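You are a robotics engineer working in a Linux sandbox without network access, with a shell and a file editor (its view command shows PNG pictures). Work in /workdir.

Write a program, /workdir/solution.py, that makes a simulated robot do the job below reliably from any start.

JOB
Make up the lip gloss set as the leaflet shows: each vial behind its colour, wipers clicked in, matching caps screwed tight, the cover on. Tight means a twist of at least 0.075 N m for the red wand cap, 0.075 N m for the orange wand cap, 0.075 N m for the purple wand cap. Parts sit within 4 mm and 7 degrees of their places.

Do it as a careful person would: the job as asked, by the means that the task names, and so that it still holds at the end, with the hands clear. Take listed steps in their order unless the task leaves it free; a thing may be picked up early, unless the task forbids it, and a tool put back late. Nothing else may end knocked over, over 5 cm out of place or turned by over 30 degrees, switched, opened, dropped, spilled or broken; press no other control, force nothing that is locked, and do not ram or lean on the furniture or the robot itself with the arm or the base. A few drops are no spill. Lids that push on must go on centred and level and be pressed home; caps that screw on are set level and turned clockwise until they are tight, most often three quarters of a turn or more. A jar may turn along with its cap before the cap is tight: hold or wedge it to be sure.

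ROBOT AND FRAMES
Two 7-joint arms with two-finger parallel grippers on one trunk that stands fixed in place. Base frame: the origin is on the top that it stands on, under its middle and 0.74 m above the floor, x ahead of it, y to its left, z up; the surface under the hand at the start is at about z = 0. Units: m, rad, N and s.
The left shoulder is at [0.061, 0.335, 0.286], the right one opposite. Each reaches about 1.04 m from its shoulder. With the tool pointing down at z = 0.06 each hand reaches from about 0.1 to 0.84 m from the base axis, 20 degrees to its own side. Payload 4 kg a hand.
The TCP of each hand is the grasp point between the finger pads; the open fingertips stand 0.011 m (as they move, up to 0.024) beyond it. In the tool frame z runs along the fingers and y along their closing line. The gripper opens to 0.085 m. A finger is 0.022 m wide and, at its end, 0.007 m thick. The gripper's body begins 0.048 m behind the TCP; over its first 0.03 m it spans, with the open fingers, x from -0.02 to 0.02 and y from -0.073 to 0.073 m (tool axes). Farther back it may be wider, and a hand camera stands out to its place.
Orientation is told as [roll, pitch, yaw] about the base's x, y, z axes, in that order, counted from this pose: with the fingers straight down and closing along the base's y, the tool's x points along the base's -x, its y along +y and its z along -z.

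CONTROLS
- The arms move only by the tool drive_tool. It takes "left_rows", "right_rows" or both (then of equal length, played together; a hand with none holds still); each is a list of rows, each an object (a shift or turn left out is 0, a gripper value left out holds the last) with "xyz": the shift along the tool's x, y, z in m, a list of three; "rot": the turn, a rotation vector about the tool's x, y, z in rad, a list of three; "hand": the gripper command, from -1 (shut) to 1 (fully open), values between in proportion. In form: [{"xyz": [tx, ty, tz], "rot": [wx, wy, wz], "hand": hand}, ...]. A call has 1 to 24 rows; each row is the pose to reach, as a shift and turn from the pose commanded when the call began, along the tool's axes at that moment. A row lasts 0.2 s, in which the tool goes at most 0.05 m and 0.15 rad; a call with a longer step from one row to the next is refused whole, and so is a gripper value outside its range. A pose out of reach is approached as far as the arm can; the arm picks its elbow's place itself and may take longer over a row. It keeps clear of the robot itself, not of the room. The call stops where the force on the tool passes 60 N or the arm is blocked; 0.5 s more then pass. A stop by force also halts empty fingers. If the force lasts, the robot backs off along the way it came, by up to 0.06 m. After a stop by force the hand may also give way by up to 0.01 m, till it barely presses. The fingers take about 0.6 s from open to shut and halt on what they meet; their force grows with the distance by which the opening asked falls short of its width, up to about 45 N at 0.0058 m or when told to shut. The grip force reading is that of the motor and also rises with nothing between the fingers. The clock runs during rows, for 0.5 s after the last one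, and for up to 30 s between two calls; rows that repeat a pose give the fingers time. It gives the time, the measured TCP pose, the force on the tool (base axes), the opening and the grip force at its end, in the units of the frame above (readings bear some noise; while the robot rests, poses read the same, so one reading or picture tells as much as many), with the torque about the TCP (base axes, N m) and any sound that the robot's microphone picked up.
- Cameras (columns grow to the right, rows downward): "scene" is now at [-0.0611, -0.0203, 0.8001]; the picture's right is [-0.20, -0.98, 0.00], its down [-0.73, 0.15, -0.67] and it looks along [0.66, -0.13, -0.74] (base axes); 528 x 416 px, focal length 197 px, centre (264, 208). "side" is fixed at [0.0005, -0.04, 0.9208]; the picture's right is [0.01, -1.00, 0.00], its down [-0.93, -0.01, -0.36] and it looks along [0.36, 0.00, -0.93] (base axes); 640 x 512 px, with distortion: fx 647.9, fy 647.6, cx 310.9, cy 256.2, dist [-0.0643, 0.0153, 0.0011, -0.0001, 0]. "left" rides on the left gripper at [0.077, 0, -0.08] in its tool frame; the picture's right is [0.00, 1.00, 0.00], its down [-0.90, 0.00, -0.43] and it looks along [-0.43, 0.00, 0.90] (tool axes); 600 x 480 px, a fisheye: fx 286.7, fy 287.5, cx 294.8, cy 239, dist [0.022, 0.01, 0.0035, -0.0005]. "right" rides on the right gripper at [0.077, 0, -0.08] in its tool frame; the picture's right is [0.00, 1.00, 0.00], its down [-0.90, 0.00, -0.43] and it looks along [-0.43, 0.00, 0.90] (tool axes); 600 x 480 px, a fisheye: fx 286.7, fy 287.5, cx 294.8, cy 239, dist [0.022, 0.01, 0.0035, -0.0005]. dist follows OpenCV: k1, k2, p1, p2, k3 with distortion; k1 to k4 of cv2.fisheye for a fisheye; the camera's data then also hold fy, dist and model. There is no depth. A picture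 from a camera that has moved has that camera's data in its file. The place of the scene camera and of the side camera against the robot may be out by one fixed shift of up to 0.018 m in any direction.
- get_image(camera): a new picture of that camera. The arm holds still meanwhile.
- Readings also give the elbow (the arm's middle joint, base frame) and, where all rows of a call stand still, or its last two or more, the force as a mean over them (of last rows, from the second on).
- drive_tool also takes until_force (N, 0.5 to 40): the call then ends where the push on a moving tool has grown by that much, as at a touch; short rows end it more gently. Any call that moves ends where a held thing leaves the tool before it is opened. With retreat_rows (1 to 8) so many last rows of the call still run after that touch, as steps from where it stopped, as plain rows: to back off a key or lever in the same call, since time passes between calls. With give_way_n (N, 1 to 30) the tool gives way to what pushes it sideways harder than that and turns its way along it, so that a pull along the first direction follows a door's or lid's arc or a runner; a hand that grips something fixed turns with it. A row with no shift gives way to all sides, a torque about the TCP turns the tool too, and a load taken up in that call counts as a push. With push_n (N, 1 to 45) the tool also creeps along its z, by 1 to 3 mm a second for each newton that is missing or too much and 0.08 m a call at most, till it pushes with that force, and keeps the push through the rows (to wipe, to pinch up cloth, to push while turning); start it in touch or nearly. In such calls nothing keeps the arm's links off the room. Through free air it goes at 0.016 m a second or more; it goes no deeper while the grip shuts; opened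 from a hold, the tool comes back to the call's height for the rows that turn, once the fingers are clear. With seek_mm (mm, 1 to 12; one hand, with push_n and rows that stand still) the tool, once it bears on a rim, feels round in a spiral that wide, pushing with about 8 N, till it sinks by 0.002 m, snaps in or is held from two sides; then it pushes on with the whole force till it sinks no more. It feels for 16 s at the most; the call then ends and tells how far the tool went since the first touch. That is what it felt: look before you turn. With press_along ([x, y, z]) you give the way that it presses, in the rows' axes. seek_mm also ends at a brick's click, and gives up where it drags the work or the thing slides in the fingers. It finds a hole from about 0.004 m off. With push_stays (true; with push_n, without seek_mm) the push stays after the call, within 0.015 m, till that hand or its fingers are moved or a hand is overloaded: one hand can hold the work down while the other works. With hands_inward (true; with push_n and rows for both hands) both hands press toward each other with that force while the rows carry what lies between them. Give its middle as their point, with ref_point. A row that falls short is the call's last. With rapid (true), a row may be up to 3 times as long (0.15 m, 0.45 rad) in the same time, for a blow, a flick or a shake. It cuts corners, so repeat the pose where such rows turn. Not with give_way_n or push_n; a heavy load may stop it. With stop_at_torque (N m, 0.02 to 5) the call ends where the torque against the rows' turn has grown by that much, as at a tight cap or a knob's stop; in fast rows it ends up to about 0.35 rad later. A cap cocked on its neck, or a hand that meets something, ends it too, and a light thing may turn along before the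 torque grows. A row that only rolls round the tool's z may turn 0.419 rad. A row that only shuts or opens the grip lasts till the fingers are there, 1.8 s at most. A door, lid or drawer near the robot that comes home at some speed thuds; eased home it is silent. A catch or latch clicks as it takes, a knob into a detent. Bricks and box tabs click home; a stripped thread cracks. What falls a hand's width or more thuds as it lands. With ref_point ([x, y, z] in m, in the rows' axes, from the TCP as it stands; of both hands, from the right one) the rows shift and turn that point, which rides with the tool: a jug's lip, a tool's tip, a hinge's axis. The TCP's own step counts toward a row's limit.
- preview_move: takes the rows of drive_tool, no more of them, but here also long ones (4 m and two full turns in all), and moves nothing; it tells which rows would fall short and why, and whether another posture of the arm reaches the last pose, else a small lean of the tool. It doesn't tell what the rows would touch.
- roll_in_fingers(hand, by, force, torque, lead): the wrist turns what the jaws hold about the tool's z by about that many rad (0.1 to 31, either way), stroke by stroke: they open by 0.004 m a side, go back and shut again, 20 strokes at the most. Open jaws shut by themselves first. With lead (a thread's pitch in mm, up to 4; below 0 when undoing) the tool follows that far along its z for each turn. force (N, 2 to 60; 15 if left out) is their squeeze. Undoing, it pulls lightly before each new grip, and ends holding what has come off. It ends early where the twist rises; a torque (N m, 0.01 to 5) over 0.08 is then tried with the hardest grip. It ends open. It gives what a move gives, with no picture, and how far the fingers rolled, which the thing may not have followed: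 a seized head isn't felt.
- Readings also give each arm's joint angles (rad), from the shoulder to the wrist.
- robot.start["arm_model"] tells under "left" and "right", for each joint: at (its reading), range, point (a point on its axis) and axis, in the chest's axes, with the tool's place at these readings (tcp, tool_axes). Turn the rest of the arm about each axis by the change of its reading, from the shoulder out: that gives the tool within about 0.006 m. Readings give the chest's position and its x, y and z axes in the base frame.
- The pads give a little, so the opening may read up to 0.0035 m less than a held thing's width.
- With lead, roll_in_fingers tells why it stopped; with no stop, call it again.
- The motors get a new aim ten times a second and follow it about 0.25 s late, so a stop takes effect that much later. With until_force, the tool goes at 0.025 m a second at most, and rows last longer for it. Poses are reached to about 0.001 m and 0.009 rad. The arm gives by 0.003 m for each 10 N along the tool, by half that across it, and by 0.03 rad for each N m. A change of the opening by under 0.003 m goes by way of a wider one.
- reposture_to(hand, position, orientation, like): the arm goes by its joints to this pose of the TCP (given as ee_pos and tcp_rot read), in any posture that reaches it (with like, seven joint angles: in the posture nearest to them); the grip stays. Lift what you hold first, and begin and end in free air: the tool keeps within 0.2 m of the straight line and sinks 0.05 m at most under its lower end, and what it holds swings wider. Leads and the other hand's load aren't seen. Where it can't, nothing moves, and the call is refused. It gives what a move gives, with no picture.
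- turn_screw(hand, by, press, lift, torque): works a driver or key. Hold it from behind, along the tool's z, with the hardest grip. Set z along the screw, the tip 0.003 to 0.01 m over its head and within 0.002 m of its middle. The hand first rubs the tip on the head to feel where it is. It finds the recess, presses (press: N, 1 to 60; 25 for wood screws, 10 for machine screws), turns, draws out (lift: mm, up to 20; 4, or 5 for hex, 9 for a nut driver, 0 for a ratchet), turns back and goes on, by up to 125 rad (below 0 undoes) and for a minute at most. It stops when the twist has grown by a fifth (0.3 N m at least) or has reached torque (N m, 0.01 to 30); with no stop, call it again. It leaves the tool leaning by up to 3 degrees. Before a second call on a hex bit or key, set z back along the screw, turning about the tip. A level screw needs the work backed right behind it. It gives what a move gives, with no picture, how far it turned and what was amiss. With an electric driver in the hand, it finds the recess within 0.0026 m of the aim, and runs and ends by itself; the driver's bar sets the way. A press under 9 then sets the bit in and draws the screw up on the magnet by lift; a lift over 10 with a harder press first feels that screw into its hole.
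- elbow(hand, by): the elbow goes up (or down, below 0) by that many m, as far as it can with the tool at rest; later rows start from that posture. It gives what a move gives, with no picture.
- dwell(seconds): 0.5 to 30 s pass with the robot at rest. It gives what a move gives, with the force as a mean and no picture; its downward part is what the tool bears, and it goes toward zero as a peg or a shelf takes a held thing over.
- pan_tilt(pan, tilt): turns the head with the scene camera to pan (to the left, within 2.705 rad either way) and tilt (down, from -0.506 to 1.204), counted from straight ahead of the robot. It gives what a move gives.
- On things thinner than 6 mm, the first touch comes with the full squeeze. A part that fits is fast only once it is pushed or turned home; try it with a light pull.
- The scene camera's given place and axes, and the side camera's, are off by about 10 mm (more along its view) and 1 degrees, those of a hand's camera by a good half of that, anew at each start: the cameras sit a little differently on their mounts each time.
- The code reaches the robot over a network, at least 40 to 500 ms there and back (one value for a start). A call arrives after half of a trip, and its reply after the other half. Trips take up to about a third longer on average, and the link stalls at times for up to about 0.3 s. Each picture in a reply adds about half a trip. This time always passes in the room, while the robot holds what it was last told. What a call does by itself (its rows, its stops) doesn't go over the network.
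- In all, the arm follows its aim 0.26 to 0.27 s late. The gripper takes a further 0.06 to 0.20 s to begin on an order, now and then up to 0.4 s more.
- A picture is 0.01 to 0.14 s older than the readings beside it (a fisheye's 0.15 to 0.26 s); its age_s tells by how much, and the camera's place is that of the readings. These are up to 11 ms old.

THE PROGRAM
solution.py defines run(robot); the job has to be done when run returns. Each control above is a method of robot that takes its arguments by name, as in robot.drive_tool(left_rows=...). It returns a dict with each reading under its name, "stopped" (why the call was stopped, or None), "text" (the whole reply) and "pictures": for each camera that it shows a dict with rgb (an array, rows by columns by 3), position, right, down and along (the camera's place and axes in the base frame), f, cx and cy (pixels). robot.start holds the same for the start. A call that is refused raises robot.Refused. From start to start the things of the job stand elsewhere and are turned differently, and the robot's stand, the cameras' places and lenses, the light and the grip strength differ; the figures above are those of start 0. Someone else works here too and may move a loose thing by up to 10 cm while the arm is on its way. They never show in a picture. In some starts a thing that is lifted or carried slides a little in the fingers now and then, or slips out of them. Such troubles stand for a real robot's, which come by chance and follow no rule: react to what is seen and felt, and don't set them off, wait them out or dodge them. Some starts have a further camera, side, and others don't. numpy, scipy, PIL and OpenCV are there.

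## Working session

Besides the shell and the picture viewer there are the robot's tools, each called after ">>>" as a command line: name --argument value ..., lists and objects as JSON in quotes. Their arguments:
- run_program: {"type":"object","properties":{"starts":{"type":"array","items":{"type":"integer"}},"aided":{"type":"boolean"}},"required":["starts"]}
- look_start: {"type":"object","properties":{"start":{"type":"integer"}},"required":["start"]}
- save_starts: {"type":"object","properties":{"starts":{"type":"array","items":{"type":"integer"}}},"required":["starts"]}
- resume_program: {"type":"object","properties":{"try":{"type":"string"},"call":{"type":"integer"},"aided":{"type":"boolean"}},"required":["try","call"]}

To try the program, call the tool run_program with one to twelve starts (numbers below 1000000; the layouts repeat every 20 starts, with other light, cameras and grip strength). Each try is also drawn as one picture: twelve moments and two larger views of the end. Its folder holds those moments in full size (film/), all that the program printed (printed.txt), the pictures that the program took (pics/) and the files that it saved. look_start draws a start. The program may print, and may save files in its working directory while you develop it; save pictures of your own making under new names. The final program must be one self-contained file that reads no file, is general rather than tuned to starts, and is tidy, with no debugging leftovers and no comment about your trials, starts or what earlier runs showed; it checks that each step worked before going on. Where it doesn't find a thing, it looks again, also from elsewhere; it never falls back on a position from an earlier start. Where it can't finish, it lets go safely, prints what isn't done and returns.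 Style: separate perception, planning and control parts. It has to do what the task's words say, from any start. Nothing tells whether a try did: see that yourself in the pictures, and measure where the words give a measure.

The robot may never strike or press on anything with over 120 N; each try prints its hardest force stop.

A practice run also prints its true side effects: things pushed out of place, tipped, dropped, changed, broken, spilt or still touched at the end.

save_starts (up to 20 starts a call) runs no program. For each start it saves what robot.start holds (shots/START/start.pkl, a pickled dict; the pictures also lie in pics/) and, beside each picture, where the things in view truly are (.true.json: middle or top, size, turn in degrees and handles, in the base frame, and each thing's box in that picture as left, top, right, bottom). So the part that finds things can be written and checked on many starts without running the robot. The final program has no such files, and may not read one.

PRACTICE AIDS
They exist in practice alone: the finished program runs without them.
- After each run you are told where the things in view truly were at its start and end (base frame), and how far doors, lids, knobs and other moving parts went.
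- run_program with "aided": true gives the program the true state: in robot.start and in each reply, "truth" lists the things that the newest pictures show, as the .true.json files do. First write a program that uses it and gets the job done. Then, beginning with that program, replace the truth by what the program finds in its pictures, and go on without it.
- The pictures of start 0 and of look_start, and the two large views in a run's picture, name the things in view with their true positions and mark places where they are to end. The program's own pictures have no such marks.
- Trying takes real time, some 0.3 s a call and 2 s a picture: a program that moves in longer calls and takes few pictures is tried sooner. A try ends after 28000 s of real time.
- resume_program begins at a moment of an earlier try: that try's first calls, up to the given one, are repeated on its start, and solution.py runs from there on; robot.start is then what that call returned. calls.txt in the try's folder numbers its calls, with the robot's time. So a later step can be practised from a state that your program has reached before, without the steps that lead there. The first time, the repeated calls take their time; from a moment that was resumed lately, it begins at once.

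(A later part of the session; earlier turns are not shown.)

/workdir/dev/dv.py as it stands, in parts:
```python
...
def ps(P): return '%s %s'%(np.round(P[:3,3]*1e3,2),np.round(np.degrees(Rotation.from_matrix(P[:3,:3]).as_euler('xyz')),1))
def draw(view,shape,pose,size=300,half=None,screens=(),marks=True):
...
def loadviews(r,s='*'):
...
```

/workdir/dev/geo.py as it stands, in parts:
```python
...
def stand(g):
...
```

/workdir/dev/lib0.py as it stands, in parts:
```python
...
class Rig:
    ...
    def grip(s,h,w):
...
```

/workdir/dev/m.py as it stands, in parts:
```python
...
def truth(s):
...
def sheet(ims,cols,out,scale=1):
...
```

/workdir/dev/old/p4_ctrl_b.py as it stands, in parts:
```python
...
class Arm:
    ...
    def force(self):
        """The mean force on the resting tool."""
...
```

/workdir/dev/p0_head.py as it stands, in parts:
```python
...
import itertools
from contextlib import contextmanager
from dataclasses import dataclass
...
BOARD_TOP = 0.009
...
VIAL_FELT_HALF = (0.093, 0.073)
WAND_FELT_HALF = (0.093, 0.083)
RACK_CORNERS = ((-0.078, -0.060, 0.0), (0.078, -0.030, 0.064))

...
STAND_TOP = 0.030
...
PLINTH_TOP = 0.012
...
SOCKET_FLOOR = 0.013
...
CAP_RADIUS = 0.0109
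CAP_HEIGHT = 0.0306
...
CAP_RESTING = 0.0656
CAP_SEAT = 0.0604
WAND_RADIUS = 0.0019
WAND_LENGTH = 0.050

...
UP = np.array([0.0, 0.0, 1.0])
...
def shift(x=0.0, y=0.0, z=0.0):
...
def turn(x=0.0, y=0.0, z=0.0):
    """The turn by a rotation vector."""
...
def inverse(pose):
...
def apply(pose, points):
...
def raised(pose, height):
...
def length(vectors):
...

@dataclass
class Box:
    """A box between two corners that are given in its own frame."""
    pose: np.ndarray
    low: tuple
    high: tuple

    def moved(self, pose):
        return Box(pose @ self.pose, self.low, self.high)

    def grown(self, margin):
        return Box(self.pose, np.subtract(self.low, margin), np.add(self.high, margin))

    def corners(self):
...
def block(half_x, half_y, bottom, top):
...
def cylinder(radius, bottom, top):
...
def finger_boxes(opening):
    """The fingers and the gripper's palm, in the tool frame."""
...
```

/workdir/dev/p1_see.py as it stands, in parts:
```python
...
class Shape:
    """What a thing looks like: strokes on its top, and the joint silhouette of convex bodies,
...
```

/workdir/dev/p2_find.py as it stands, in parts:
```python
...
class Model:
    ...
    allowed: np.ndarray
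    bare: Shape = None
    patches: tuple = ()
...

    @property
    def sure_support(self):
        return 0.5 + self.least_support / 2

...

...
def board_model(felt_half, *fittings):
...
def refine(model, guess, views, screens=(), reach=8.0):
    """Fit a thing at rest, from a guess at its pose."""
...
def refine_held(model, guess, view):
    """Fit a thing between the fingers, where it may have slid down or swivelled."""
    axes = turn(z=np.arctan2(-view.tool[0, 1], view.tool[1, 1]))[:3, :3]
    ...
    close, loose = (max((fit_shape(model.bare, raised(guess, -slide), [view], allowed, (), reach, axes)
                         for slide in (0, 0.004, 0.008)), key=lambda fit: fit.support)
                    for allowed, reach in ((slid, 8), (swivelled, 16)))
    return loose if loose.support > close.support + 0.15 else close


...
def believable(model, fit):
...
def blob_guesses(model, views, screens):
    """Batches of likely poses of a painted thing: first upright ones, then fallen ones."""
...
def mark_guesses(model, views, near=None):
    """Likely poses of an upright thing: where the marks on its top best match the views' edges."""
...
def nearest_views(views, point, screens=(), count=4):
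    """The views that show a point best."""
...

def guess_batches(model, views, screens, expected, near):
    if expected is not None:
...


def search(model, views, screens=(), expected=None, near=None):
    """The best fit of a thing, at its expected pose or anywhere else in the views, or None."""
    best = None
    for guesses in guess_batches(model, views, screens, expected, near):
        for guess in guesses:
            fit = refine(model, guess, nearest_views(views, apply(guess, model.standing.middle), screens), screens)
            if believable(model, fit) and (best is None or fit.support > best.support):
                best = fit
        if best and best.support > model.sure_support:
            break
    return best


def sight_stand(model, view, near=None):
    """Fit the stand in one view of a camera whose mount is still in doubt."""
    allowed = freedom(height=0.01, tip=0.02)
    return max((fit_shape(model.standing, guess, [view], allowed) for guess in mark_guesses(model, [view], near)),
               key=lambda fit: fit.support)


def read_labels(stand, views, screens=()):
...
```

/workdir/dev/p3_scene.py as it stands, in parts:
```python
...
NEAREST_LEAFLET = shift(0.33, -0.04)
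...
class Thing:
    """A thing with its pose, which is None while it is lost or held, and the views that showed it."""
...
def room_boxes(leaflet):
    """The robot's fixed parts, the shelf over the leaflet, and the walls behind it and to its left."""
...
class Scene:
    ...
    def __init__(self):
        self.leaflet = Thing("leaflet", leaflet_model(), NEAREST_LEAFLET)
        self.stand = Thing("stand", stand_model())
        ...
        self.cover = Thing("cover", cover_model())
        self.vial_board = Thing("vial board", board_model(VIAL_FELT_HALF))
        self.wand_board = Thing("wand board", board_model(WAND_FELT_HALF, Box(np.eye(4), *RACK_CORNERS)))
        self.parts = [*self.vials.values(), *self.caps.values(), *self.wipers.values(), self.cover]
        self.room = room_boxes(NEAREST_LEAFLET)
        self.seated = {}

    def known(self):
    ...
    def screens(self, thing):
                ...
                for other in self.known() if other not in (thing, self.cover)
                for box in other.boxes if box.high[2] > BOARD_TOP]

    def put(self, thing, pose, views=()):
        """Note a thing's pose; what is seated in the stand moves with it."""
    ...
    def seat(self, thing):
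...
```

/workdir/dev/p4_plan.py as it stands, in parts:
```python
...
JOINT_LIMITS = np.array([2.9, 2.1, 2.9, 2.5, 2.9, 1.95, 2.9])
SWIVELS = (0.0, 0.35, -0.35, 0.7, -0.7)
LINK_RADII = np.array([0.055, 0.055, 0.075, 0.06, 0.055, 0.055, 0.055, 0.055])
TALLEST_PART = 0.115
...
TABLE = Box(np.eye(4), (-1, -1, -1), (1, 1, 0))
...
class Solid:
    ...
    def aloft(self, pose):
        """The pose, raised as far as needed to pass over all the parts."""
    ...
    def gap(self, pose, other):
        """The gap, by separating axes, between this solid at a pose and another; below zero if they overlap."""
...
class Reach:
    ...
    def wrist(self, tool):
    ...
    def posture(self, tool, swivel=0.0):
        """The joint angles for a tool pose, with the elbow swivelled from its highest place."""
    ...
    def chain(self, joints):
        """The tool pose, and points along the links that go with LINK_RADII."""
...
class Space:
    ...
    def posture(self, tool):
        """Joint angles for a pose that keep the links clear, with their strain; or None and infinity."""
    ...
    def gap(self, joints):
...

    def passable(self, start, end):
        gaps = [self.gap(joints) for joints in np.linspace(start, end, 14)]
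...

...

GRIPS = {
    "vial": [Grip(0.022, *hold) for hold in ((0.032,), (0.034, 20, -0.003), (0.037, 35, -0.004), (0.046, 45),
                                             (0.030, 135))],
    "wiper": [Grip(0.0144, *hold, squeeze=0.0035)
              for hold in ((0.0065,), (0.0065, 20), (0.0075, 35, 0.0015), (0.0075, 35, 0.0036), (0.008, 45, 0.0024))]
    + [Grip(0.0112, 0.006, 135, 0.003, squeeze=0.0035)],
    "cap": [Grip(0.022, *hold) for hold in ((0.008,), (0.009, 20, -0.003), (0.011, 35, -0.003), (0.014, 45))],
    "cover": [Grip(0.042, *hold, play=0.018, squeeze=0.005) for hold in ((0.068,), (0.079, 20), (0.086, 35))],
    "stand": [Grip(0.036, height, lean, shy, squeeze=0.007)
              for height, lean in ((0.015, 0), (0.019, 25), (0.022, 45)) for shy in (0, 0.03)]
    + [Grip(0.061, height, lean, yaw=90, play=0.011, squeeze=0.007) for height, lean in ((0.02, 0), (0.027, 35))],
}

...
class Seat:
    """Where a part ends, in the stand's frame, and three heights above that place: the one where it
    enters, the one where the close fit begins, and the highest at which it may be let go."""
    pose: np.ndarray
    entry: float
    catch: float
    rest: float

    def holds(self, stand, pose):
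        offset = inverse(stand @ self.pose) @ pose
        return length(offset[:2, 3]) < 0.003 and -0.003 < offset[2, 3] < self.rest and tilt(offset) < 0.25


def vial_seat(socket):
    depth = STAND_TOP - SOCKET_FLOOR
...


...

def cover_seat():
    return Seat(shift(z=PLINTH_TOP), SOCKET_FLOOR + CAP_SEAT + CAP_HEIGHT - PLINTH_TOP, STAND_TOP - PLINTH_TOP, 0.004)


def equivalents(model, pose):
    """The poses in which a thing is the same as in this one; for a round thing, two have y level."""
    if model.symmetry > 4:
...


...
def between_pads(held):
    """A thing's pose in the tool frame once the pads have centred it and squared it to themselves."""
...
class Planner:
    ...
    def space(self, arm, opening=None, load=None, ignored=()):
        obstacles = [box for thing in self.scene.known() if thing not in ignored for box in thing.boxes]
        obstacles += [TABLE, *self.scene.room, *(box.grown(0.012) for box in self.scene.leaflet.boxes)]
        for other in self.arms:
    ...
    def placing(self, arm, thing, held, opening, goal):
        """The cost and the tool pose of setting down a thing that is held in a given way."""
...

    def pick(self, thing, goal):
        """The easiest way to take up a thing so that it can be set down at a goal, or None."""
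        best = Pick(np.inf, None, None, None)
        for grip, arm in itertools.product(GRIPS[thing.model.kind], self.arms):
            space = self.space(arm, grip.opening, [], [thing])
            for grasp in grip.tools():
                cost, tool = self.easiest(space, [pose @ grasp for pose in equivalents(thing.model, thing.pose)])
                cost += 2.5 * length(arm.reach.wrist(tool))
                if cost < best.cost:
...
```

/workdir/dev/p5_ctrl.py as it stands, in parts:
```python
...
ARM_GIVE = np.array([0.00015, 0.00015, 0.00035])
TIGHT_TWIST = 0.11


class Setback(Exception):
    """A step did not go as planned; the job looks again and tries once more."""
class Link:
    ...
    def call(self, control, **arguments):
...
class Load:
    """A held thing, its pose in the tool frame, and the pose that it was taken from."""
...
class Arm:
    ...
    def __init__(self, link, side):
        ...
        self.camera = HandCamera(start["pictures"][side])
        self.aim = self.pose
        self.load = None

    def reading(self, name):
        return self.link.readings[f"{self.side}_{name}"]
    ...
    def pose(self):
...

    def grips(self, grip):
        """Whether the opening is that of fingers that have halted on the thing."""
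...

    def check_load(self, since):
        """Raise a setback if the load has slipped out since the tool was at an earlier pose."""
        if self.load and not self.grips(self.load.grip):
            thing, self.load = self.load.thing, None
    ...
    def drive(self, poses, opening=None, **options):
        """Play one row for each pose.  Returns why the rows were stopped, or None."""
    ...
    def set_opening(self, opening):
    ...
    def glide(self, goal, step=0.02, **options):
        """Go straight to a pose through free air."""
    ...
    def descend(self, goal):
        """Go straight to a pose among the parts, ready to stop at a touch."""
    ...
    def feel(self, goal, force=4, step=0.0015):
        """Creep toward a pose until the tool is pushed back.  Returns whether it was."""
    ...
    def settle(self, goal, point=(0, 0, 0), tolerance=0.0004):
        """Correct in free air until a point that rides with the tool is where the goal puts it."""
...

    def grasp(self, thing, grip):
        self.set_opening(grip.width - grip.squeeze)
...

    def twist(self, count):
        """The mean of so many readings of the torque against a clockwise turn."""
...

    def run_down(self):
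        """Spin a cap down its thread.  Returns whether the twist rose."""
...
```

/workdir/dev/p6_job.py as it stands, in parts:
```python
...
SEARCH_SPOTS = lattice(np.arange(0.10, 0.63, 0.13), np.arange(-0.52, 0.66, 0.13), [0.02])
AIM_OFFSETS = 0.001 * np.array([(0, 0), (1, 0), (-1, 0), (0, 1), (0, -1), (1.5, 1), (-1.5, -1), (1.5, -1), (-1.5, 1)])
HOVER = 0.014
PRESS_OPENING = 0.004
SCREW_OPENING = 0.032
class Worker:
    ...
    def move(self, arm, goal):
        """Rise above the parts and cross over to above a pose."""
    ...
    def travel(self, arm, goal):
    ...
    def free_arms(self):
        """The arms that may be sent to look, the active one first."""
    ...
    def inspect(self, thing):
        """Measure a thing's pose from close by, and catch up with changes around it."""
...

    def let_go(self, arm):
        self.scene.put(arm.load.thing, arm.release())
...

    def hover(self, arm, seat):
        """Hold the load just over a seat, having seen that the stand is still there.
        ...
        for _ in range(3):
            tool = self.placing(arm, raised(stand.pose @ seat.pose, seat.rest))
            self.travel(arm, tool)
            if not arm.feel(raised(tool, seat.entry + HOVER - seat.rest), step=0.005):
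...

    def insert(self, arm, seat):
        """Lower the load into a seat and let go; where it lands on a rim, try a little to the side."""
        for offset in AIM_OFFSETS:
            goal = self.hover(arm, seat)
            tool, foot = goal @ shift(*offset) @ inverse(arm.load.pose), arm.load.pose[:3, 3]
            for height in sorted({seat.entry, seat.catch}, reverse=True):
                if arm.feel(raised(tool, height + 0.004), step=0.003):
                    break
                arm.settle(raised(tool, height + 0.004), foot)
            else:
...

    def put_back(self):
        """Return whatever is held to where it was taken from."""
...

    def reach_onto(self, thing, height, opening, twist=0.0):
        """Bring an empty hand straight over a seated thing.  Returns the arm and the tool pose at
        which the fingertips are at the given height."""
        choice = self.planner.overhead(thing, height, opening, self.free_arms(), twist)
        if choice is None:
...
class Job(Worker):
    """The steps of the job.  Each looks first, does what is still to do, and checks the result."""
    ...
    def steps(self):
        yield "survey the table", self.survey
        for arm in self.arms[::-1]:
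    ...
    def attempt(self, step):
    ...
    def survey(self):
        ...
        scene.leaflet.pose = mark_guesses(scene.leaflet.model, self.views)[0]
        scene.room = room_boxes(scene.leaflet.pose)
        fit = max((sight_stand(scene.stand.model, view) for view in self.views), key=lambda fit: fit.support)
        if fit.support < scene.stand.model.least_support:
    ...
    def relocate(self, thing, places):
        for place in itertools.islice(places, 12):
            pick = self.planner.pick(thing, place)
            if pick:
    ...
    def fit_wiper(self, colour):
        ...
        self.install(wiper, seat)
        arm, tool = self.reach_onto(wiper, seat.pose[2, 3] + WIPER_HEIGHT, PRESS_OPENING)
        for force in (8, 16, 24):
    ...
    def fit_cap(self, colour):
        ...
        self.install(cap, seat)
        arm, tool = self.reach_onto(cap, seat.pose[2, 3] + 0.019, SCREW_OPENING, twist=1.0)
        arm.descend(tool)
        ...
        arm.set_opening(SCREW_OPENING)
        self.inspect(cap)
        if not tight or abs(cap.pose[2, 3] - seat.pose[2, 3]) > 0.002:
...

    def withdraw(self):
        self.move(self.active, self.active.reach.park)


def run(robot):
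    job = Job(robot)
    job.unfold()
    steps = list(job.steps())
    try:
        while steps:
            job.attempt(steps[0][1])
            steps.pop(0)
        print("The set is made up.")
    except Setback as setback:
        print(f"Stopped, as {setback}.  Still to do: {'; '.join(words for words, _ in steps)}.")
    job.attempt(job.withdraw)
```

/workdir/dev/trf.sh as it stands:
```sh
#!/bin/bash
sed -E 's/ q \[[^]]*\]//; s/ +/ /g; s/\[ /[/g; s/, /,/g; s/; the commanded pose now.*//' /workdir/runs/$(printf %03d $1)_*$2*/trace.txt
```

View /workdir/view/a.png

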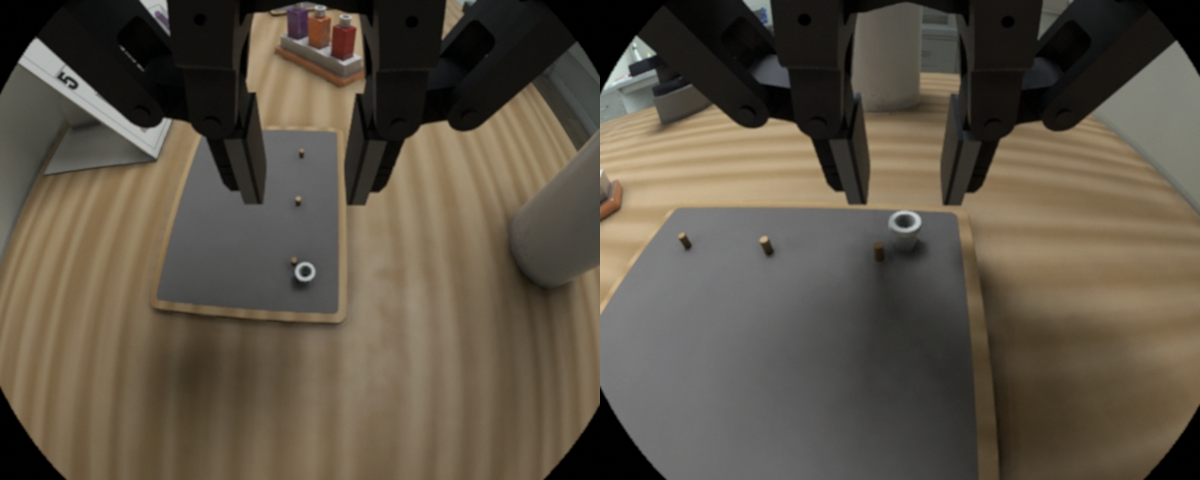

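```bash
cd /workdir/dev; cat > t12.py <<'E'
from dv import *
for s in range(20):
    T=truth(s); b=[t for t in T if t['name']=='vial board']
    if not b: continue
    B=shift(*b[0]['centre'][:2])@turn(z=np.radians(b[0]['yaw']))
    f=lambda n:sorted(tuple(int(x) for x in np.round(apply(inverse(B),t['centre'])[:2]*1e3)) for t in T if n in t['name'])
    print(s,f('wiper'),f('gloss vial'), round(b[0]['centre'][1],2))
V=loadviews(13,13); print([(n,ps(p)) for n,p in V[64].info['scene'] if 'board' in n])
B=[p for n,p in V[64].info['scene'] if n=='vial board'][0]
ims=[]
for x in (-.055,0,.055):
    ims+=[draw(V[64],Shape((0,0,0),(),((cylinder(.002,.009,.017),'any'),)),B@shift(x,.04),300,half=25)]
sheet(ims,3,'/workdir/view/a.png')
E
python3 t12.py
```

```text
0 [(-56, -46), (4, -46), (43, -41)] [(-56, 35), (-1, 35), (55, 35)] 0.25
1 [(-56, -38), (-12, -26), (45, -42)] [(-56, 34), (-1, 35), (45, 51)] 0.37
2 [(-55, -38), (0, -38), (55, -39)] [(-55, 35), (0, 35), (55, 34)] 0.23
3 [(-55, -39), (20, -19), (64, -25)] [(-55, 35), (-1, 34), (55, 35)] 0.42
4 [(-55, -38), (0, -38), (55, -37)] [(-62, 26), (12, 25), (55, 35)] 0.28
5 [(-48, -53), (0, -38), (55, -39)] [(-55, 35), (1, 35), (56, 34)] 0.37
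6 [(-62, -27), (0, -38), (73, -43)] [(-56, 35), (0, 35), (55, 35)] 0.22
7 [(-49, -31), (0, -38), (39, -41)] [(-56, 22), (0, 35), (40, 16)] 0.35
8 [(-58, -22), (0, -38), (37, -37)] [(-55, 35), (0, 35), (56, 35)] 0.26
9 [(-55, -38), (-12, -56), (54, -38)] [(-55, 35), (-1, 35), (55, 36)] 0.34
10 [(-55, -38), (0, -38), (60, -22)] [(-50, 19), (0, 35), (55, 35)] 0.24
11 [(-54, -38), (0, -38), (56, -38)] [(-55, 35), (14, 39), (55, 35)] 0.3
12 [(-65, -30), (-15, -26), (39, -19)] [(-55, 35), (0, 35), (55, 35)] 0.31
13 [(-66, -47), (-1, -38), (54, -38)] [(-74, 45), (0, 35), (55, 35)] 0.29
14 [(-55, -38), (0, -38), (55, -38)] [(-55, 35), (0, 35), (45, 52)] 0.36
15 [(-55, -38), (0, -38), (58, -24)] [(-49, 15), (0, 35), (55, 34)] 0.29
16 [(-55, -39), (0, -38), (55, -38)] [(-70, 52), (-15, 55), (55, 35)] 0.3
17 [(-56, -38), (-1, -38), (55, -38)] [(-55, 35), (0, 35), (55, 35)] 0.39
18 [(-38, -35), (-1, -39), (55, -39)] [(-55, 35), (10, 25), (55, 34)] 0.3
19 [(-55, -38), (0, -38), (55, -38)] [(-55, 35), (0, 35), (55, 35)] 0.25
[('vial board', '[354.12 292.63  -0.  ] [-0.  -0.  87.5]'), ('wand board', '[ 325.62 -270.2    -0.  ] [  0.    0.  -68.6]')]
```

View /workdir/view/a.png

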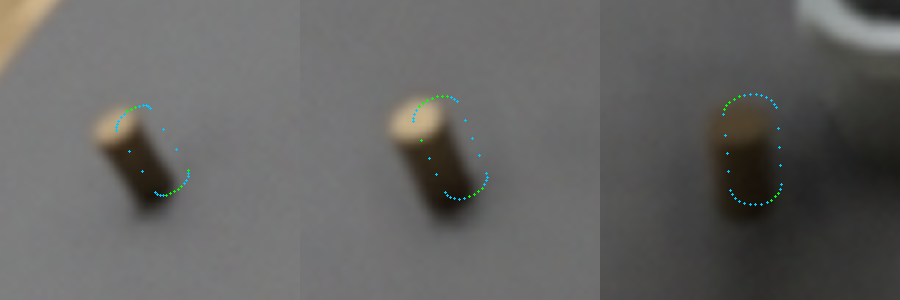

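```bash
cd /workdir; dev/trf.sh 13 start0 | awk '/fit_cover/{f=1} f' | grep -v PIC | sed 's/fit_cover>//' | cut -c1-200; cat runs/013_start0/printed.txt | tail -5
```

```text
#547 t=1277 inspect>look_at>move>reposture R [368.9 -289.2 150.2] [0.002,0.002,-2.094] F [0.1,0.5,0.3] T [0.0,0.0,0.0] w 32.1 0.1 | 
#549 t=1281 inspect>look_at>move>reposture R [369. -289.4 150.4] [-0.002,-0.002,3.141] F [-0.9,-0.3,0.3] T [0.0,0.02,0.02] w 32.1 0.0 | 
 LOC cover [110,111] True sup 0.74 0.2s [410. -248.4 10.5] [0. -0. 64.1] ERR [1. 0.6 1.5] yaw -116.0 tilt 0
#551 t=1285 take>move>reposture R [410.3 -248.4 150.5] [0.004,-0.003,-2.026] F [0.3,-0.2,-0.1] T [-0.01,0.01,0.01] w 32.1 0.1 | 
#552 t=1286 take>set_opening R [410.3 -248.3 150.4] [0.002,0.002,-2.024] F [-0.1,0.3,0.3] T [0.01,0.0,-0.01] w 60.1 0.1 | 
#553 t=1288 take>descend>glide {'until_force': 4} R [409.7 -248.2 140.5] [-0.003,0.0,-2.019] F [0.0,0.0,0.5] T [-0.04,0.01,0.03] w 60.1 0.1 | 
 CONF cover True sup 0.76/292 [410.1 -248.3 10.3] [0. -0. 64.] ERR [1.1 0.7 1.3] yaw -116.0 tilt 0
#555 t=1291 take>descend>glide {'until_force': 4} R [409.9 -248.1 100.1] [-0.003,0.0,-2.019] F [0.4,0.1,0.0] T [-0.02,-0.01,0.0] w 60.1 0.1 | 
#556 t=1292 take>grasp>set_opening R [410. -248.1 100.2] [-0.003,0.0,-2.019] F [-0.5,-0.7,-0.2] T [0.03,-0.04,0.04] w 42.6 34.8 | 
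#557 t=1294 take>glide R [410.1 -248.5 120.1] [-0.003,0.0,-2.019] F [0.7,1.1,-1.3] T [-0.01,0.0,-0.02] w 42.6 34.8 | 
#558 t=1296 insert>hover>move>glide R [408.9 -249.4 216.3] [-0.003,0.0,-2.019] F [0.1,-0.1,-1.9] T [0.04,-0.02,-0.02] w 42.6 34.8 | 
#559 t=1304 insert>hover>move>reposture R [430.7 25.9 217. ] [0.0,0.0,2.492] F [0.0,-0.5,-0.8] T [-0.03,0.02,0.0] w 42.6 34.5 | 
#560 t=1305 insert>hover>feel {'until_force': 4} R [431.1 25.9 207.4] [0.002,0.0,2.492] F [-0.3,0.7,-0.9] T [0.01,0.0,0.0] w 42.6 35.2 | 
 HELD cover sup 0.75/241 moved [-1.6 -0.5 -1.6] [-0.1 -0.2 -0.3] ERR [-0.8 0.7 -0.1] yaw 143.0 tilt 0
 CONF stand True sup 0.68/184 [430.8 25.7 0. ] [0. 0. 142.7] ERR [-0.2 -0.3 -0. ] yaw 143.0 tilt 0
#562 t=1307 insert>feel {'until_force': 4} R [432.4 24.5 198.7] [0.002,0.0,2.492] F [0.1,0.6,-1.6] T [-0.02,0.04,-0.03] w 42.6 34.8 | 
#563 t=1308 insert>settle R [432.6 25.2 200.4] [0.002,0.0,2.492] F [0.1,0.3,-1.3] T [0.0,-0.01,-0.02] w 42.6 34.7 | 
#564 t=1314 insert>feel {'until_force': 4} R [433.1 25.1 132.4] [0.002,0.0,2.492] F [-0.3,0.8,-0.7] T [0.0,-0.03,-0.02] w 42.6 34.6 | 
#565 t=1315 insert>feel {'until_force': 4} R [432.9 25. 127. ] [0.002,0.0,2.492] F [0.2,0.0,-1.2] T [0.0,0.0,-0.02] w 42.6 35.2 | 
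#566 t=1316 insert>settle R [433.3 26.1 125.3] [0.002,0.0,2.492] F [0.2,-0.5,-1.0] T [-0.02,0.03,0.0] w 42.6 34.4 | 
#567 t=1317 insert>settle R [432.6 24.5 125.3] [0.002,0.0,2.492] F [0.4,0.7,-0.7] T [0.0,0.0,0.02] w 42.6 34.8 | 
#568 t=1318 insert>settle R [431.6 25.5 125. ] [0.002,0.0,2.492] F [0.4,0.1,-1.7] T [0.0,-0.01,0.02] w 42.6 34.7 | 
#569 t=1319 insert>settle R [433.8 25.3 125.3] [0.002,0.0,2.492] F [-0.2,-1.7,-1.4] T [0.01,-0.01,0.03] w 42.6 34.8 | 
#570 t=1323 insert>feel {'until_force': 4} R [432.2 24.5 103.5] [-0.002,-0.003,2.494] F [-0.9,0.8,-0.7] T [0.03,-0.04,0.02] w 42.6 34.7 | stopped in row 18 (right hand): the force on the tool changed 
#571 t=1324 insert>let_go>release>set_opening R [433.3 24.1 103.4] [0.0,-0.003,2.492] F [0.7,0.5,0.0] T [0.01,-0.02,-0.03] w 57.5 0.0 | 
#572 t=1326 inspect>look_at>move>glide R [433.1 25.5 146.7] [0.0,-0.003,2.494] F [-0.6,-0.2,-0.4] T [0.02,0.0,0.0] w 57.5 0.1 | 
#573 t=1327 inspect>look_at>move>reposture R [389.7 65.9 146.5] [-0.002,0.002,2.618] F [0.2,-0.3,0.0] T [0.0,0.01,0.01] w 57.5 0.1 | 
#575 t=1330 inspect>look_at>move>reposture R [390.2 25.2 146.7] [-0.004,-0.002,2.096] F [0.0,-0.4,-0.4] T [-0.02,0.02,0.0] w 57.5 0.1 | 
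 LOC stand [114,115] False none 1.3s
 LOC cover [114,115] True sup 0.77 0.2s [429.3 25.7 12.4] [-0. 0. 142.6] ERR [-1.7 0.7 0.4] yaw 143.0 tilt 0
#577 t=1335 withdraw>move>reposture R [309.6 -420.3 170.3] [-0.005,0.002,2.0] F [0.2,-1.5,0.6] T [0.0,-0.03,0.0] w 57.5 0.1 | 
END real 1196 cpu 111
Trying again: the red vial does not go in
The set is made up.
```

```bash
cd /workdir/dev; cat > ed.py <<'E'
def sub(f,a,b):
    s=open(f).read(); assert s.count(a)==1,(f,s.count(a),a[:60]); open(f,'w').write(s.replace(a,b))
def span(f,a,z,b):
    s=open(f).read(); assert s.count(a)==1,(f,s.count(a),a); i=s.index(a); j=s.index(z,i+1) if z else len(s); open(f,'w').write(s[:i]+b+s[j:])
E
python3 - <<'E'
from ed import *
sub('p0_head.py',"RACK_CORNERS =","PEGS = ((-0.055, 0.038), (0.0, 0.038), (0.055, 0.038))\nPEG_RADIUS = 0.002\nPEG_TOP = 0.017\nRACK_CORNERS =")
sub('p0_head.py',"CAP_SEAT = 0.0604\n","CAP_SEAT = 0.0604\nTHREAD_PITCH = 0.003\n")
# find
sub('p2_find.py',"for slide in (0, 0.004, 0.008))","for slide in (0, -0.004, 0.004, 0.008))")
sub('p2_find.py','where it may have slid down or swivelled','where it may have slid or swivelled')
sub('p2_find.py',"close.support + 0.15","close.support + 0.2")
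span('p2_find.py',"def guess_batches","def sight_stand",'''def search(model, views, screens=(), expected=None, near=None):
    """The best fit of a thing, or None.  A fit elsewhere has to be clearly better than one at the expected pose."""
    def batches():
        if expected is not None:
            yield [expected], 0.12
        for guesses in blob_guesses(model, views, screens) if model.patches else [mark_guesses(model, views, near)]:
            yield guesses, 0.0

    best, merit = None, 0.0
    for guesses, bonus in batches():
        for guess in guesses:
            fit = refine(model, guess, nearest_views(views, apply(guess, model.standing.middle), screens), screens)
            if believable(model, fit) and fit.support + bonus > merit:
                best, merit = fit, fit.support + bonus
        if best and best.support > model.sure_support:
            break
    return best


''')
# scene
sub('p3_scene.py','''board_model(VIAL_FELT_HALF))''','''board_model(VIAL_FELT_HALF, *pegs))''')
sub('p3_scene.py','''        self.leaflet = Thing("leaflet"''','''        pegs = [block(PEG_RADIUS, PEG_RADIUS, 0, PEG_TOP).moved(shift(*peg)) for peg in PEGS]
        self.leaflet = Thing("leaflet"''')
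sub('p3_scene.py',"        self.room = room_boxes(NEAREST_LEAFLET)\n","")
sub('p3_scene.py',"box.high[2] > BOARD_TOP]","box.high[2] > PEG_TOP]")
# plan
sub('p4_plan.py',"[TABLE, *self.scene.room, *(box.grown(0.012) for box in self.scene.leaflet.boxes)]","[TABLE, *room_boxes(leaflet.pose), *(box.grown(0.012) for box in leaflet.boxes)]")
sub('p4_plan.py',"        obstacles = [box for thing in self.scene.known()","        leaflet = self.scene.leaflet\n        obstacles = [box for thing in self.scene.known()")
span('p4_plan.py',"    def passable","\n\n# =====",'''    def detours(self, start, end):
        """Lists of postures by way of which a move may succeed, the plainest first."""
        yield []
        halfway = self.body.aloft(self.reach.chain((start + end) / 2)[0])
        for tool in (*(shift(x, 0, 0.01) @ halfway for x in (0, -0.06, 0.06, -0.12, 0.12)),
                     self.body.aloft(self.reach.park)):
            joints = self.posture(tool)[0]
            if joints is not None:
                yield from ([np.r_[joints[:6], other[6]]] for other in (joints, start, end))
        chance = np.random.default_rng(0)
        for spread, count in itertools.product(np.linspace(0.03, 0.5, 300), (1, 2)):
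            stops = np.linspace(start, end, count + 2)[1:-1] + spread * chance.normal(0, DETOUR_SPREADS, (count, 7))
            if (abs(stops) < JOINT_LIMITS).all():
                yield list(stops)

    def route(self, start, goal):
        """Postures that lead by straight lines in the joints to a pose, or None."""
        end = self.posture(goal)[0]
        if end is None:
            return None
        least_gap = min(0, self.gap(start), self.gap(end)) - 0.004
        for stops in self.detours(start, end):
            way = np.concatenate([np.linspace(*leg, 14) for leg in zip([start, *stops], [*stops, end])])
            if all(self.gap(joints) > least_gap for joints in (*stops, *way)):
                return [*stops, end]
        return None
''')
sub('p4_plan.py',"LINK_RADII = np","DETOUR_SPREADS = (1.0, 0.6, 1.0, 0.6, 0.3, 0.6, 2.0)\nLINK_RADII = np")
span('p4_plan.py',"@dataclass\nclass Grip","    @property\n    def opening",'''@dataclass
class Grip:
    """A way to hold a thing, with so much force.  The middle of the fingertips lies at a height on the
    thing's axis, or shy of it; the hand leans from that axis and is turned about it by so many degrees."""
    width: float
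    force: float
    height: float
    lean: float = 0.0
    shy: float = 0.0
    yaw: float = 0.0
    play: float = 0.015

''')
span('p4_plan.py',"GRIPS = {","\n\n@dataclass\nclass Seat",'''GRIPS = {
    "vial": [Grip(0.022, 22, *hold) for hold in ((0.032,), (0.034, 20, -0.003), (0.037, 35, -0.004), (0.046, 45),
                                                 (0.030, 135))],
    "wiper": [Grip(0.0135, 12, *hold) for hold in ((0.007,), (0.007, 20), (0.0075, 35, 0.0015), (0.0075, 35, 0.0036),
                                                   (0.008, 45, 0.0024))] + [Grip(0.0112, 12, 0.006, 135, 0.003)],
    "cap": [Grip(0.022, 20, *hold) for hold in ((0.008,), (0.009, 20, -0.003), (0.011, 35, -0.003), (0.014, 45))],
    "cover": [Grip(0.042, 25, *hold, play=0.018) for hold in ((0.068,), (0.079, 20), (0.086, 35))],
    "stand": [Grip(0.036, 38, height, lean, shy)
              for height, lean in ((0.015, 0), (0.019, 25), (0.022, 45)) for shy in (0, 0.03)]
    + [Grip(0.061, 38, height, lean, yaw=90, play=0.011) for height, lean in ((0.02, 0), (0.027, 35))],
}
''')
sub('p4_plan.py','''    def pick(self, thing, goal):
        """The easiest way to take up a thing so that it can be set down at a goal, or None."""''','''    def pick(self, thing, goal, favourite):
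        """The easiest way to take up a thing so that it can be set down at a goal, or None."""''')
sub('p4_plan.py',"space = self.space(arm, grip.opening, [], [thing])","space = self.space(arm, grip.opening, finger_boxes(grip.width), [thing])")
sub('p4_plan.py',"cost += 2.5 * length(arm.reach.wrist(tool))","cost += 2.5 * length(arm.reach.wrist(tool)) + 20 * abs(grip.shy) + 0.3 * (arm is not favourite)")
# control
sub('p5_ctrl.py',"TIGHT_TWIST = 0.11\n","TIGHT_TWIST = 0.11\nTIGHTENING_GRIP = 21\n")
sub('p5_ctrl.py',"        self.aim = self.pose\n        self.load = None\n","        self.aim = self.pose\n        self.load = None\n        self.grip_stiffness = 4500.0\n")
span('p5_ctrl.py',"    def grips","    def check_load",'''    def grips(self, width):
        """Whether the fingers have halted on something of this width."""
        return self.reading("gripper_force") > 2 and -0.003 < self.opening - width < 0.004

''')
sub('p5_ctrl.py',"not self.grips(self.load.grip)","not self.grips(self.load.grip.width)")
span('p5_ctrl.py',"    def grasp","    def twist",'''    def grope(self):
        """With the load on a rim, feel round in a spiral until it sinks."""
        self.drive([self.aim] * 2, push_n=6, seek_mm=5, press_along=(-UP @ self.aim[:3, :3]).tolist())

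    def squeeze(self, width, force):
        """Shut the fingers on a thing with about the given force, learning how hard this gripper grips.
        Returns whether they hold it."""
        for _ in range(2):
            asked = max(0.0, width - force / self.grip_stiffness)
            self.set_opening(asked)
            if not self.grips(width):
                return False
            felt = self.reading("gripper_force")
            self.grip_stiffness = np.clip(felt / max(self.opening - asked, 0.001), 1500, 9000)
            if abs(felt - force) < 0.2 * force:
                break
        return True

    def grasp(self, thing, grip):
        if not self.squeeze(grip.width, grip.force):
            self.set_opening(grip.opening)
            raise Setback(f"the fingers missed the {thing.name}")
        self.load = Load(thing, between_pads(inverse(self.pose) @ thing.pose), grip, thing.pose)

    def release(self):
        opening, self.load = self.load.grip.opening, None
        self.set_opening(opening - 0.004)

''')
span('p5_ctrl.py',"    def run_down",None,'''    def spin(self, angle):
        """Spin a cap along its thread until it binds or comes off.  Returns by how much it was turned."""
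        reply = self.link.call("roll_in_fingers", hand=self.side, by=float(angle), force=15.0, torque=0.1,
                               lead=float(np.copysign(2.0, angle)))
        self.aim = self.pose
        return reply["fingers rolled"]

    def tighten(self, width):
        """Turn a cap on in small steps, bearing down so that the stand stays put.  The grip slips
        before the thread is harmed.  Returns whether the cap is tight."""
        if self.squeeze(width, TIGHTENING_GRIP):
            for _ in range(16):
                self.drive([self.aim @ turn(z=0.022)] * 2, push_n=8)
                if self.reading("ft_torque")[2] > 0.8 * TIGHT_TWIST and self.twist(6) > TIGHT_TWIST:
                    return True
        return False


''')
# job
span('p6_job.py',"AIM_OFFSETS =","HOVER =","")
span('p6_job.py',"    def let_go","    def hover",'''    def lower(self, arm, goal, seat):
        """Lower the load to a pose, lining it up anew just before it enters and before the close fit begins.
        Where it lands on a rim, feel for the way in.  Returns whether it has come to rest at the pose."""
        tool, foot = goal @ inverse(arm.load.pose), arm.load.pose[:3, 3]
        stages = sorted({seat.entry, seat.catch}, reverse=True)
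        for height in stages:
            if arm.feel(raised(tool, height + 0.004), step=0.004):
                break
            arm.settle(raised(tool, height + 0.004), foot)
        else:
            if not arm.feel(raised(tool, -0.008), seat.force):
                return False
        for _ in stages:
            if arm.pose[2, 3] > tool[2, 3] + seat.rest:
                arm.grope()
        return arm.pose[2, 3] < tool[2, 3] + seat.rest

    def let_go(self, arm, pose):
        self.scene.put(arm.load.thing, pose)
        arm.release()

    def set_down(self, arm, goal):
        """Lower the load until it rests at a pose away from the stand, and let go."""
        tool = self.placing(arm, goal)
        self.travel(arm, tool)
        self.lower(arm, tool @ arm.load.pose, OPEN_SEAT)
        self.let_go(arm, arm.pose @ arm.load.pose)

''')
span('p6_job.py',"    def insert","    def put_back",'''    def insert(self, arm, seat):
        for _ in range(3):
            goal = self.hover(arm, seat)
            if self.lower(arm, goal, seat):
                self.let_go(arm, raised(goal, (arm.pose @ arm.load.pose)[2, 3] - goal[2, 3]))
                return
        raise Setback(f"the {arm.load.thing.name} does not go in")

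''')
sub('p6_job.py',"def reach_onto(self, thing, height, opening, twist=0.0):","def reach_onto(self, thing, height, opening, arms, twist=0.0):")
sub('p6_job.py',"opening, self.free_arms(), twist)","opening, arms, twist)")
sub('p6_job.py',"WIPER_HEIGHT, PRESS_OPENING)","WIPER_HEIGHT, PRESS_OPENING, self.free_arms())")
sub('p6_job.py',"        scene.room = room_boxes(scene.leaflet.pose)\n","")
sub('p6_job.py',"self.planner.pick(thing, place)","self.planner.pick(thing, place, self.active)")
sub('p6_job.py',"raised(stand.pose @ seat.pose, seat.rest))\n            if pick is None","raised(stand.pose @ seat.pose, seat.rest), self.active)\n            if pick is None")
span('p6_job.py',"        arm, tool = self.reach_onto(cap","        self.inspect(cap)",'''        arm, tool = self.reach_onto(cap, seat.pose[2, 3] + 0.019, SCREW_OPENING, self.arms[::-1], twist=1.0)
        arm.descend(tool)
        arm.settle(tool, tolerance=0.0007)
        turned = arm.spin(16.0)
        askew = cap.pose[2, 3] - turned / (2 * np.pi) * THREAD_PITCH > seat.pose[2, 3] + 0.002
        if askew:
            arm.spin(-turned - 2.0)
        tight = not askew and arm.tighten(2 * CAP_RADIUS)
        arm.set_opening(SCREW_OPENING)
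''')
span('p6_job.py',"    def withdraw",None,'''    def withdraw(self):
        """Put back what is held and park the hand; failing that, set it down on the spot and rise."""
        try:
            self.attempt(lambda: self.move(self.active, self.active.reach.park))
        except Setback:
            with suppress(Setback):
                if self.active.load:
                    self.active.feel(raised(self.active.aim, -self.active.aim[2, 3]), step=0.004)
                    self.active.release()
                self.active.glide(self.planner.space(self.active).body.aloft(self.active.aim))


def run(robot):
    job = Job(robot)
    steps = list(job.steps())
    try:
        while steps:
            job.attempt(steps[0][1])
            steps.pop(0)
        print("The set is made up.")
    except Setback as setback:
        print(f"Stopped, as {setback}.  Still to do: {'; '.join(words for words, _ in steps)}.")
    finally:
        job.withdraw()
''')
sub('p6_job.py','''        yield "survey the table"''','''        yield "unfold the arms", self.unfold
        yield "survey the table"''')
sub('p0_head.py',"import contextmanager","import contextmanager, suppress")
sub('p4_plan.py','''the highest at which it may be let go."""
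    pose: np.ndarray
    entry: float
    catch: float
    rest: float
''','''the highest at which it may be let go.
    It is set down with the given force."""
    pose: np.ndarray
    entry: float
    catch: float
    rest: float
    force: float = 4.0
''')
sub('p4_plan.py',"def vial_seat(socket):","OPEN_SEAT = Seat(np.eye(4), 0.004, 0.004, 0.005)\n\n\ndef vial_seat(socket):")
span('p4_plan.py',"def cover_seat","def equivalents",'''def cover_seat():
    caps_top = SOCKET_FLOOR + CAP_SEAT + CAP_HEIGHT
    return Seat(shift(z=PLINTH_TOP), caps_top - PLINTH_TOP, STAND_TOP - PLINTH_TOP, 0.004, force=10)


''')
E
cat t8.py; ./mk.sh dbg
```

```text
# offline planner test on the true scenes
from dv import *
class Rob:
    class Refused(Exception): pass
    def __init__(s,st): s.start=st; s.r=dict(st); s.t=0; s.n=0
    def rep(s): return {**{k:v for k,v in s.r.items() if k!='pictures'},'stopped':None,'text':''}
    def reposture_to(s,hand,position,orientation,like):
        s.t+=abs(np.array(like)-s.r[hand+'_joint angles']).max()/.35+1.5; s.n+=1
        s.r.update({hand+'_ee_pos':position,hand+'_tcp_rot':orientation,hand+'_joint angles':like}); return s.rep()
def setup(s):
    rob=Rob(start(s)); J=Job(rob); J.unfold(); return rob,J
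def fill(J,s):
    sc=J.scene; TT=truth(s); T={t['name']:t for t in TT}
    lf=T['gloss set leaflet']; L=shift(*lf['centre'][:2])@turn(z=np.radians(lf['yaw']+90))@shift(-.0965)
    sc.leaflet.pose=L; sc.room=room_boxes(L); sc.stand.pose=tpose(T['gloss stand'])
    for c in COLOURS:
        if c+' gloss vial' in T: sc.put(sc.vials[c],tpose(T[c+' gloss vial']))
        if c+' wand cap' in T: sc.put(sc.caps[c],raised(tpose(T[c+' wand cap']),.05))
    for c,t in zip(COLOURS,[t for t in TT if 'wiper' in t['name']]): sc.put(sc.wipers[c],tpose(t))
    sc.cover.pose=tpose(T['clear cover']); sc.vial_board.pose=on_table(tpose(T['vial board'])); sc.wand_board.pose=on_table(tpose(T['wand board']))
if __name__=='__main__':
  for s in map(int,sys.argv[1:]):
    rob,J=setup(s); P=J.planner; sc=J.scene; t0=time.time(); out=[]
    try:
        for a in J.arms:
            side=np.sign(a.reach.shoulder[1])
            for x,y,yaw in SWEEP: J.travel(a,tool_pose((x,side*y,.18),side*yaw))
        out.append('sweep %d moves %.0fs'%(rob.n,rob.t)); fill(J,s)
        for a in J.arms[::-1]:
            for t in P.calibration_views(a): J.travel(a,t)
        out.append('cal %d %.0fs cpu %.0f'%(rob.n,rob.t,time.time()-t0))
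        if not P.workable(sc.stand.pose):
            t0=time.time()
            for k,pl in enumerate(itertools.islice(filter(P.workable,P.free_places(sc.stand,turn(z=heading(sc.stand.pose)))),12)):
                pk=P.pick(sc.stand,pl)
                if pk: break
            out.append('\n   RELOC %d %s -> %s %s cpu %.0f\n'%(k,ps(sc.stand.pose),ps(pl),pk and (pk.arm.side,pk.grip,round(pk.cost,1)),time.time()-t0)); sc.stand.pose=pl
        t0=time.time()
        for th,seat in [(d[c],f(x)) for d,f in((sc.vials,vial_seat),(sc.wipers,wiper_seat),(sc.caps,cap_seat)) for c,x in zip(COLOURS,SOCKETS)]+[(sc.cover,cover_seat())]:
            if th.pose is not None:
                vs=[]
                for k in range(2):
                    a,t=P.close_view(J.free_arms()[:1 if k else 2],apply(th.pose,th.model.landmarks),sc.screens(th),vs); J.travel(a,t); vs.append(Viewpoint(a.camera,t,a.opening))
                pk=P.pick(th,raised(sc.stand.pose@seat.pose,seat.rest))
                out.append(th.model.kind[:2]+':'+a.side[0]+'%.0f'%(100*max(length(v.eye-th.middle) for v in vs))+(pk.arm.side[0].upper()+'%d/%.1f'%(pk.grip.lean,pk.cost) if pk else 'NONE'))
                if pk: J.travel(pk.arm,pk.tool)
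            th.pose=sc.stand.pose@seat.pose; sc.seat(th)
            if th.model.kind=='cap' and not P.overhead(th,.092,.032,J.arms[1:],1.): out.append('NOSCREW')
        out.append('cpu %.0f'%(time.time()-t0))
    except Setback as e: out.append('SETBACK %s'%e)
    print(s,*out,flush=True)
```

```bash
cd /workdir/dev; sed -i 's/ sc.room=room_boxes(L);//; s/P.pick(sc.stand,pl)/P.pick(sc.stand,pl,J.active)/; s/seat.rest))$/seat.rest),J.active)/; s/sc.vial_board.pose=on_table(tpose(T\[.vial board.\]))/&@turn(z=np.pi)/; s/if not P.workable(sc.stand.pose):/if not P.workable(sc.stand.pose,3.):/' t8.py; export OMP_NUM_THREADS=1; (timeout 560 python3 t8.py 0 1 2 3 5 6 7 8 9 10 > /tmp/a.txt 2>&1 &  timeout 560 python3 t8.py 4 11 12 13 14 15 16 17 18 19 > /tmp/b.txt 2>&1; wait); cat /tmp/a.txt /tmp/b.txt
```

```text
0 sweep 15 moves 66s cal 26 121s cpu 1 vi:l20L0/1.2 vi:l21L0/1.1 vi:l20L0/1.0 wi:l21L0/1.6 wi:l22L0/1.7 wi:l22L0/2.4 ca:r16R0/1.5 ca:r15R0/1.3 ca:r16R0/1.2 co:r12R0/1.2 cpu 7
1 sweep 15 moves 67s cal 26 120s cpu 1 vi:l19L0/1.1 vi:l20L0/0.9 vi:l20L0/1.0 wi:l21L20/2.6 wi:l20L20/2.5 wi:l23L20/3.5 ca:r16R0/1.1 ca:r15R0/1.2 ca:r16R0/1.2 co:r13R0/1.2 cpu 7
2 sweep 15 moves 66s cal 26 123s cpu 1 
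   RELOC 0 [209. 256.   0.] [  0.   0. -68.] -> [240. 160.   0.] [  0.   0. -98.] ('left', Grip(width=0.036, force=38, height=0.019, lean=25, shy=0, yaw=0.0, play=0.015), np.float64(1.6)) cpu 1
 vi:l19L20/1.7 vi:l19L20/1.8 vi:l20L0/1.1 wi:l21L0/2.4 wi:l22L0/1.8 wi:l23L0/1.5 ca:r16R20/2.0 ca:r16R0/1.1 ca:r16R0/1.7 co:r14R0/1.0 cpu 7
3 sweep 15 moves 67s cal 26 132s cpu 1 
   RELOC 0 [166. 360.   0.] [  0.   0. -73.] -> [280. 200.   0.] [  0.   0. -73.] ('left', Grip(width=0.061, force=38, height=0.027, lean=35, shy=0.0, yaw=90, play=0.011), np.float64(2.3)) cpu 1
 vi:l20L20/1.6 vi:l20L20/1.5 vi:l20L0/1.0 wi:l21L20/2.6 wi:l22L0/1.6 wi:l21L0/1.9 ca:r16R0/1.6 ca:r15R0/1.5 ca:r16R0/1.2 co:r13R0/1.4 cpu 7
5 sweep 15 moves 67s cal 26 120s cpu 1 vi:l20L0/1.0 vi:l20L0/1.0 vi:l20L20/1.8 wi:l22L20/2.5 wi:l21L20/2.5 wi:l20L0/2.4 ca:r15R0/1.4 ca:r15R0/1.6 ca:r16R0/1.5 co:r13R0/1.5 cpu 7
6 sweep 15 moves 61s cal 26 116s cpu 1 vi:l19L0/1.2 vi:l20L0/1.0 vi:l20L0/1.3 wi:l23L20/2.5 wi:l24L20/2.5 wi:l22R0/1.9 ca:r16R20/1.7 ca:r18R20/1.7 ca:r18R20/1.7 co:r13R0/0.9 cpu 7
7 sweep 15 moves 67s cal 26 121s cpu 1 vi:l20L0/1.4 vi:l20L0/0.9 vi:l20L0/1.0 wi:l21L20/2.5 wi:l22L20/2.5 wi:l22L20/2.4 ca:r16R0/1.5 ca:r15R0/1.3 ca:r16R0/1.3 co:r13R0/1.1 cpu 7
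8 sweep 15 moves 65s cal 26 120s cpu 1 vi:l20L0/1.1 vi:l21L0/0.9 vi:l20L0/1.6 wi:l23L20/2.4 wi:l22L20/2.4 wi:l20L20/2.4 ca:r16R20/1.8 ca:r16R20/1.9 ca:r17R20/1.8 co:r13R0/1.1 cpu 7
9 sweep 15 moves 66s cal 26 121s cpu 1 vi:l20L0/1.0 vi:l20L0/1.0 vi:l20L0/1.1 wi:l21L0/2.0 wi:l23L20/2.5 wi:l21L20/2.5 ca:r16R20/1.8 ca:r15R0/1.2 ca:r16R0/1.1 co:r12R0/1.1 cpu 7
10 sweep 15 moves 62s cal 26 115s cpu 1 vi:l20L0/0.9 vi:l21L0/1.0 vi:l20L0/1.4 wi:l23L20/2.4 wi:l22L20/2.5 wi:l20L0/2.2 ca:r16R20/1.8 ca:r16R20/1.8 ca:r18R20/1.7 co:r13R0/0.9 cpu 7
4 sweep 15 moves 66s cal 33 151s cpu 3 
   RELOC 0 [112.  13.   0.] [ 0.  0. 78.] -> [160.  20.   0.] [ 0.  0. 78.] ('left', Grip(width=0.061, force=38, height=0.02, lean=0, shy=0.0, yaw=90, play=0.011), np.float64(1.3)) cpu 0
 vi:l20L0/1.1 vi:l20L0/1.0 vi:l20L0/0.9 wi:l23L20/2.5 wi:l21L20/2.5 wi:l20L0/2.1 ca:r17R20/1.7 ca:r15R0/1.1 ca:r16R0/1.1 co:r12R0/0.9 cpu 7
11 sweep 15 moves 66s cal 26 119s cpu 1 vi:l20L0/1.1 vi:l20L0/0.8 vi:l20L0/0.9 wi:l23L20/2.6 wi:l21L20/2.4 wi:l21L20/2.4 ca:r16R20/1.7 ca:r16R20/1.9 ca:r18R20/1.8 co:r13R0/1.1 cpu 7
12 sweep 15 moves 66s cal 26 121s cpu 1 vi:l19L20/2.1 vi:l20L20/1.5 vi:l20L20/1.5 wi:l24L20/2.4 wi:l22L20/2.5 wi:l24L20/2.3 ca:r16R20/1.8 ca:r16R0/1.4 ca:r18R20/1.8 co:r13R0/1.0 cpu 7
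13 sweep 15 moves 62s cal 26 116s cpu 1 vi:l20L0/1.0 vi:l20L0/1.0 vi:l20L0/1.0 wi:l21L20/2.7 wi:l23L0/2.2 wi:l23L0/1.8 ca:r16R0/1.7 ca:r17R20/1.9 ca:r17R20/1.9 co:r14R0/1.1 cpu 6
14 sweep 15 moves 66s cal 27 121s cpu 1 vi:l21L35/3.6 vi:l21L20/2.2 vi:l19L20/2.0 wi:l25L35/4.4 wi:l24R20/4.0 wi:r24R20/3.4 ca:r15R20/1.8 ca:r15R0/1.1 ca:r16R0/1.4 co:r12R0/0.9 cpu 8
15 sweep 15 moves 66s cal 26 119s cpu 1 vi:l20L0/0.9 vi:l21L0/0.9 vi:l20L0/1.1 wi:l24L20/2.4 wi:l22L20/2.4 wi:l21L20/2.5 ca:r16R20/1.8 ca:r16R0/1.1 ca:r16R0/1.9 co:r12R0/1.1 cpu 6
16 sweep 15 moves 66s cal 26 120s cpu 1 vi:l20L0/1.2 vi:l20L0/1.4 vi:l20L0/1.0 wi:l25L20/2.4 wi:l24L20/2.4 wi:l24L20/2.4 ca:r16R20/1.7 ca:r17R20/1.7 ca:r18R20/1.7 co:r14R0/1.0 cpu 7
17 sweep 15 moves 66s cal 27 122s cpu 1 vi:l21L20/1.4 vi:l22L35/3.1 vi:l20L20/1.6 wi:l21L20/2.4 wi:l22L20/3.4 wi:l22R20/3.6 ca:l15R20/2.1 ca:r16R0/1.4 ca:r18R20/2.0 co:r14R0/1.0 cpu 9
18 sweep 15 moves 66s cal 26 120s cpu 1 vi:l20L0/1.1 vi:l20L0/1.0 vi:l20L0/1.0 wi:l23L20/2.5 wi:l22L20/2.5 wi:l22L20/2.5 ca:r16R20/1.9 ca:r16R0/1.4 ca:r17R20/1.8 co:r13R0/1.0 cpu 7
19 sweep 15 moves 66s cal 26 120s cpu 1 vi:l20L0/1.1 vi:l20L0/1.0 vi:l20L20/1.6 wi:l24L20/2.4 wi:l22L20/2.5 wi:l21L20/2.5 ca:r16R20/1.8 ca:r17R0/1.1 ca:r18R20/2.1 co:r13R0/0.9 cpu 7
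```

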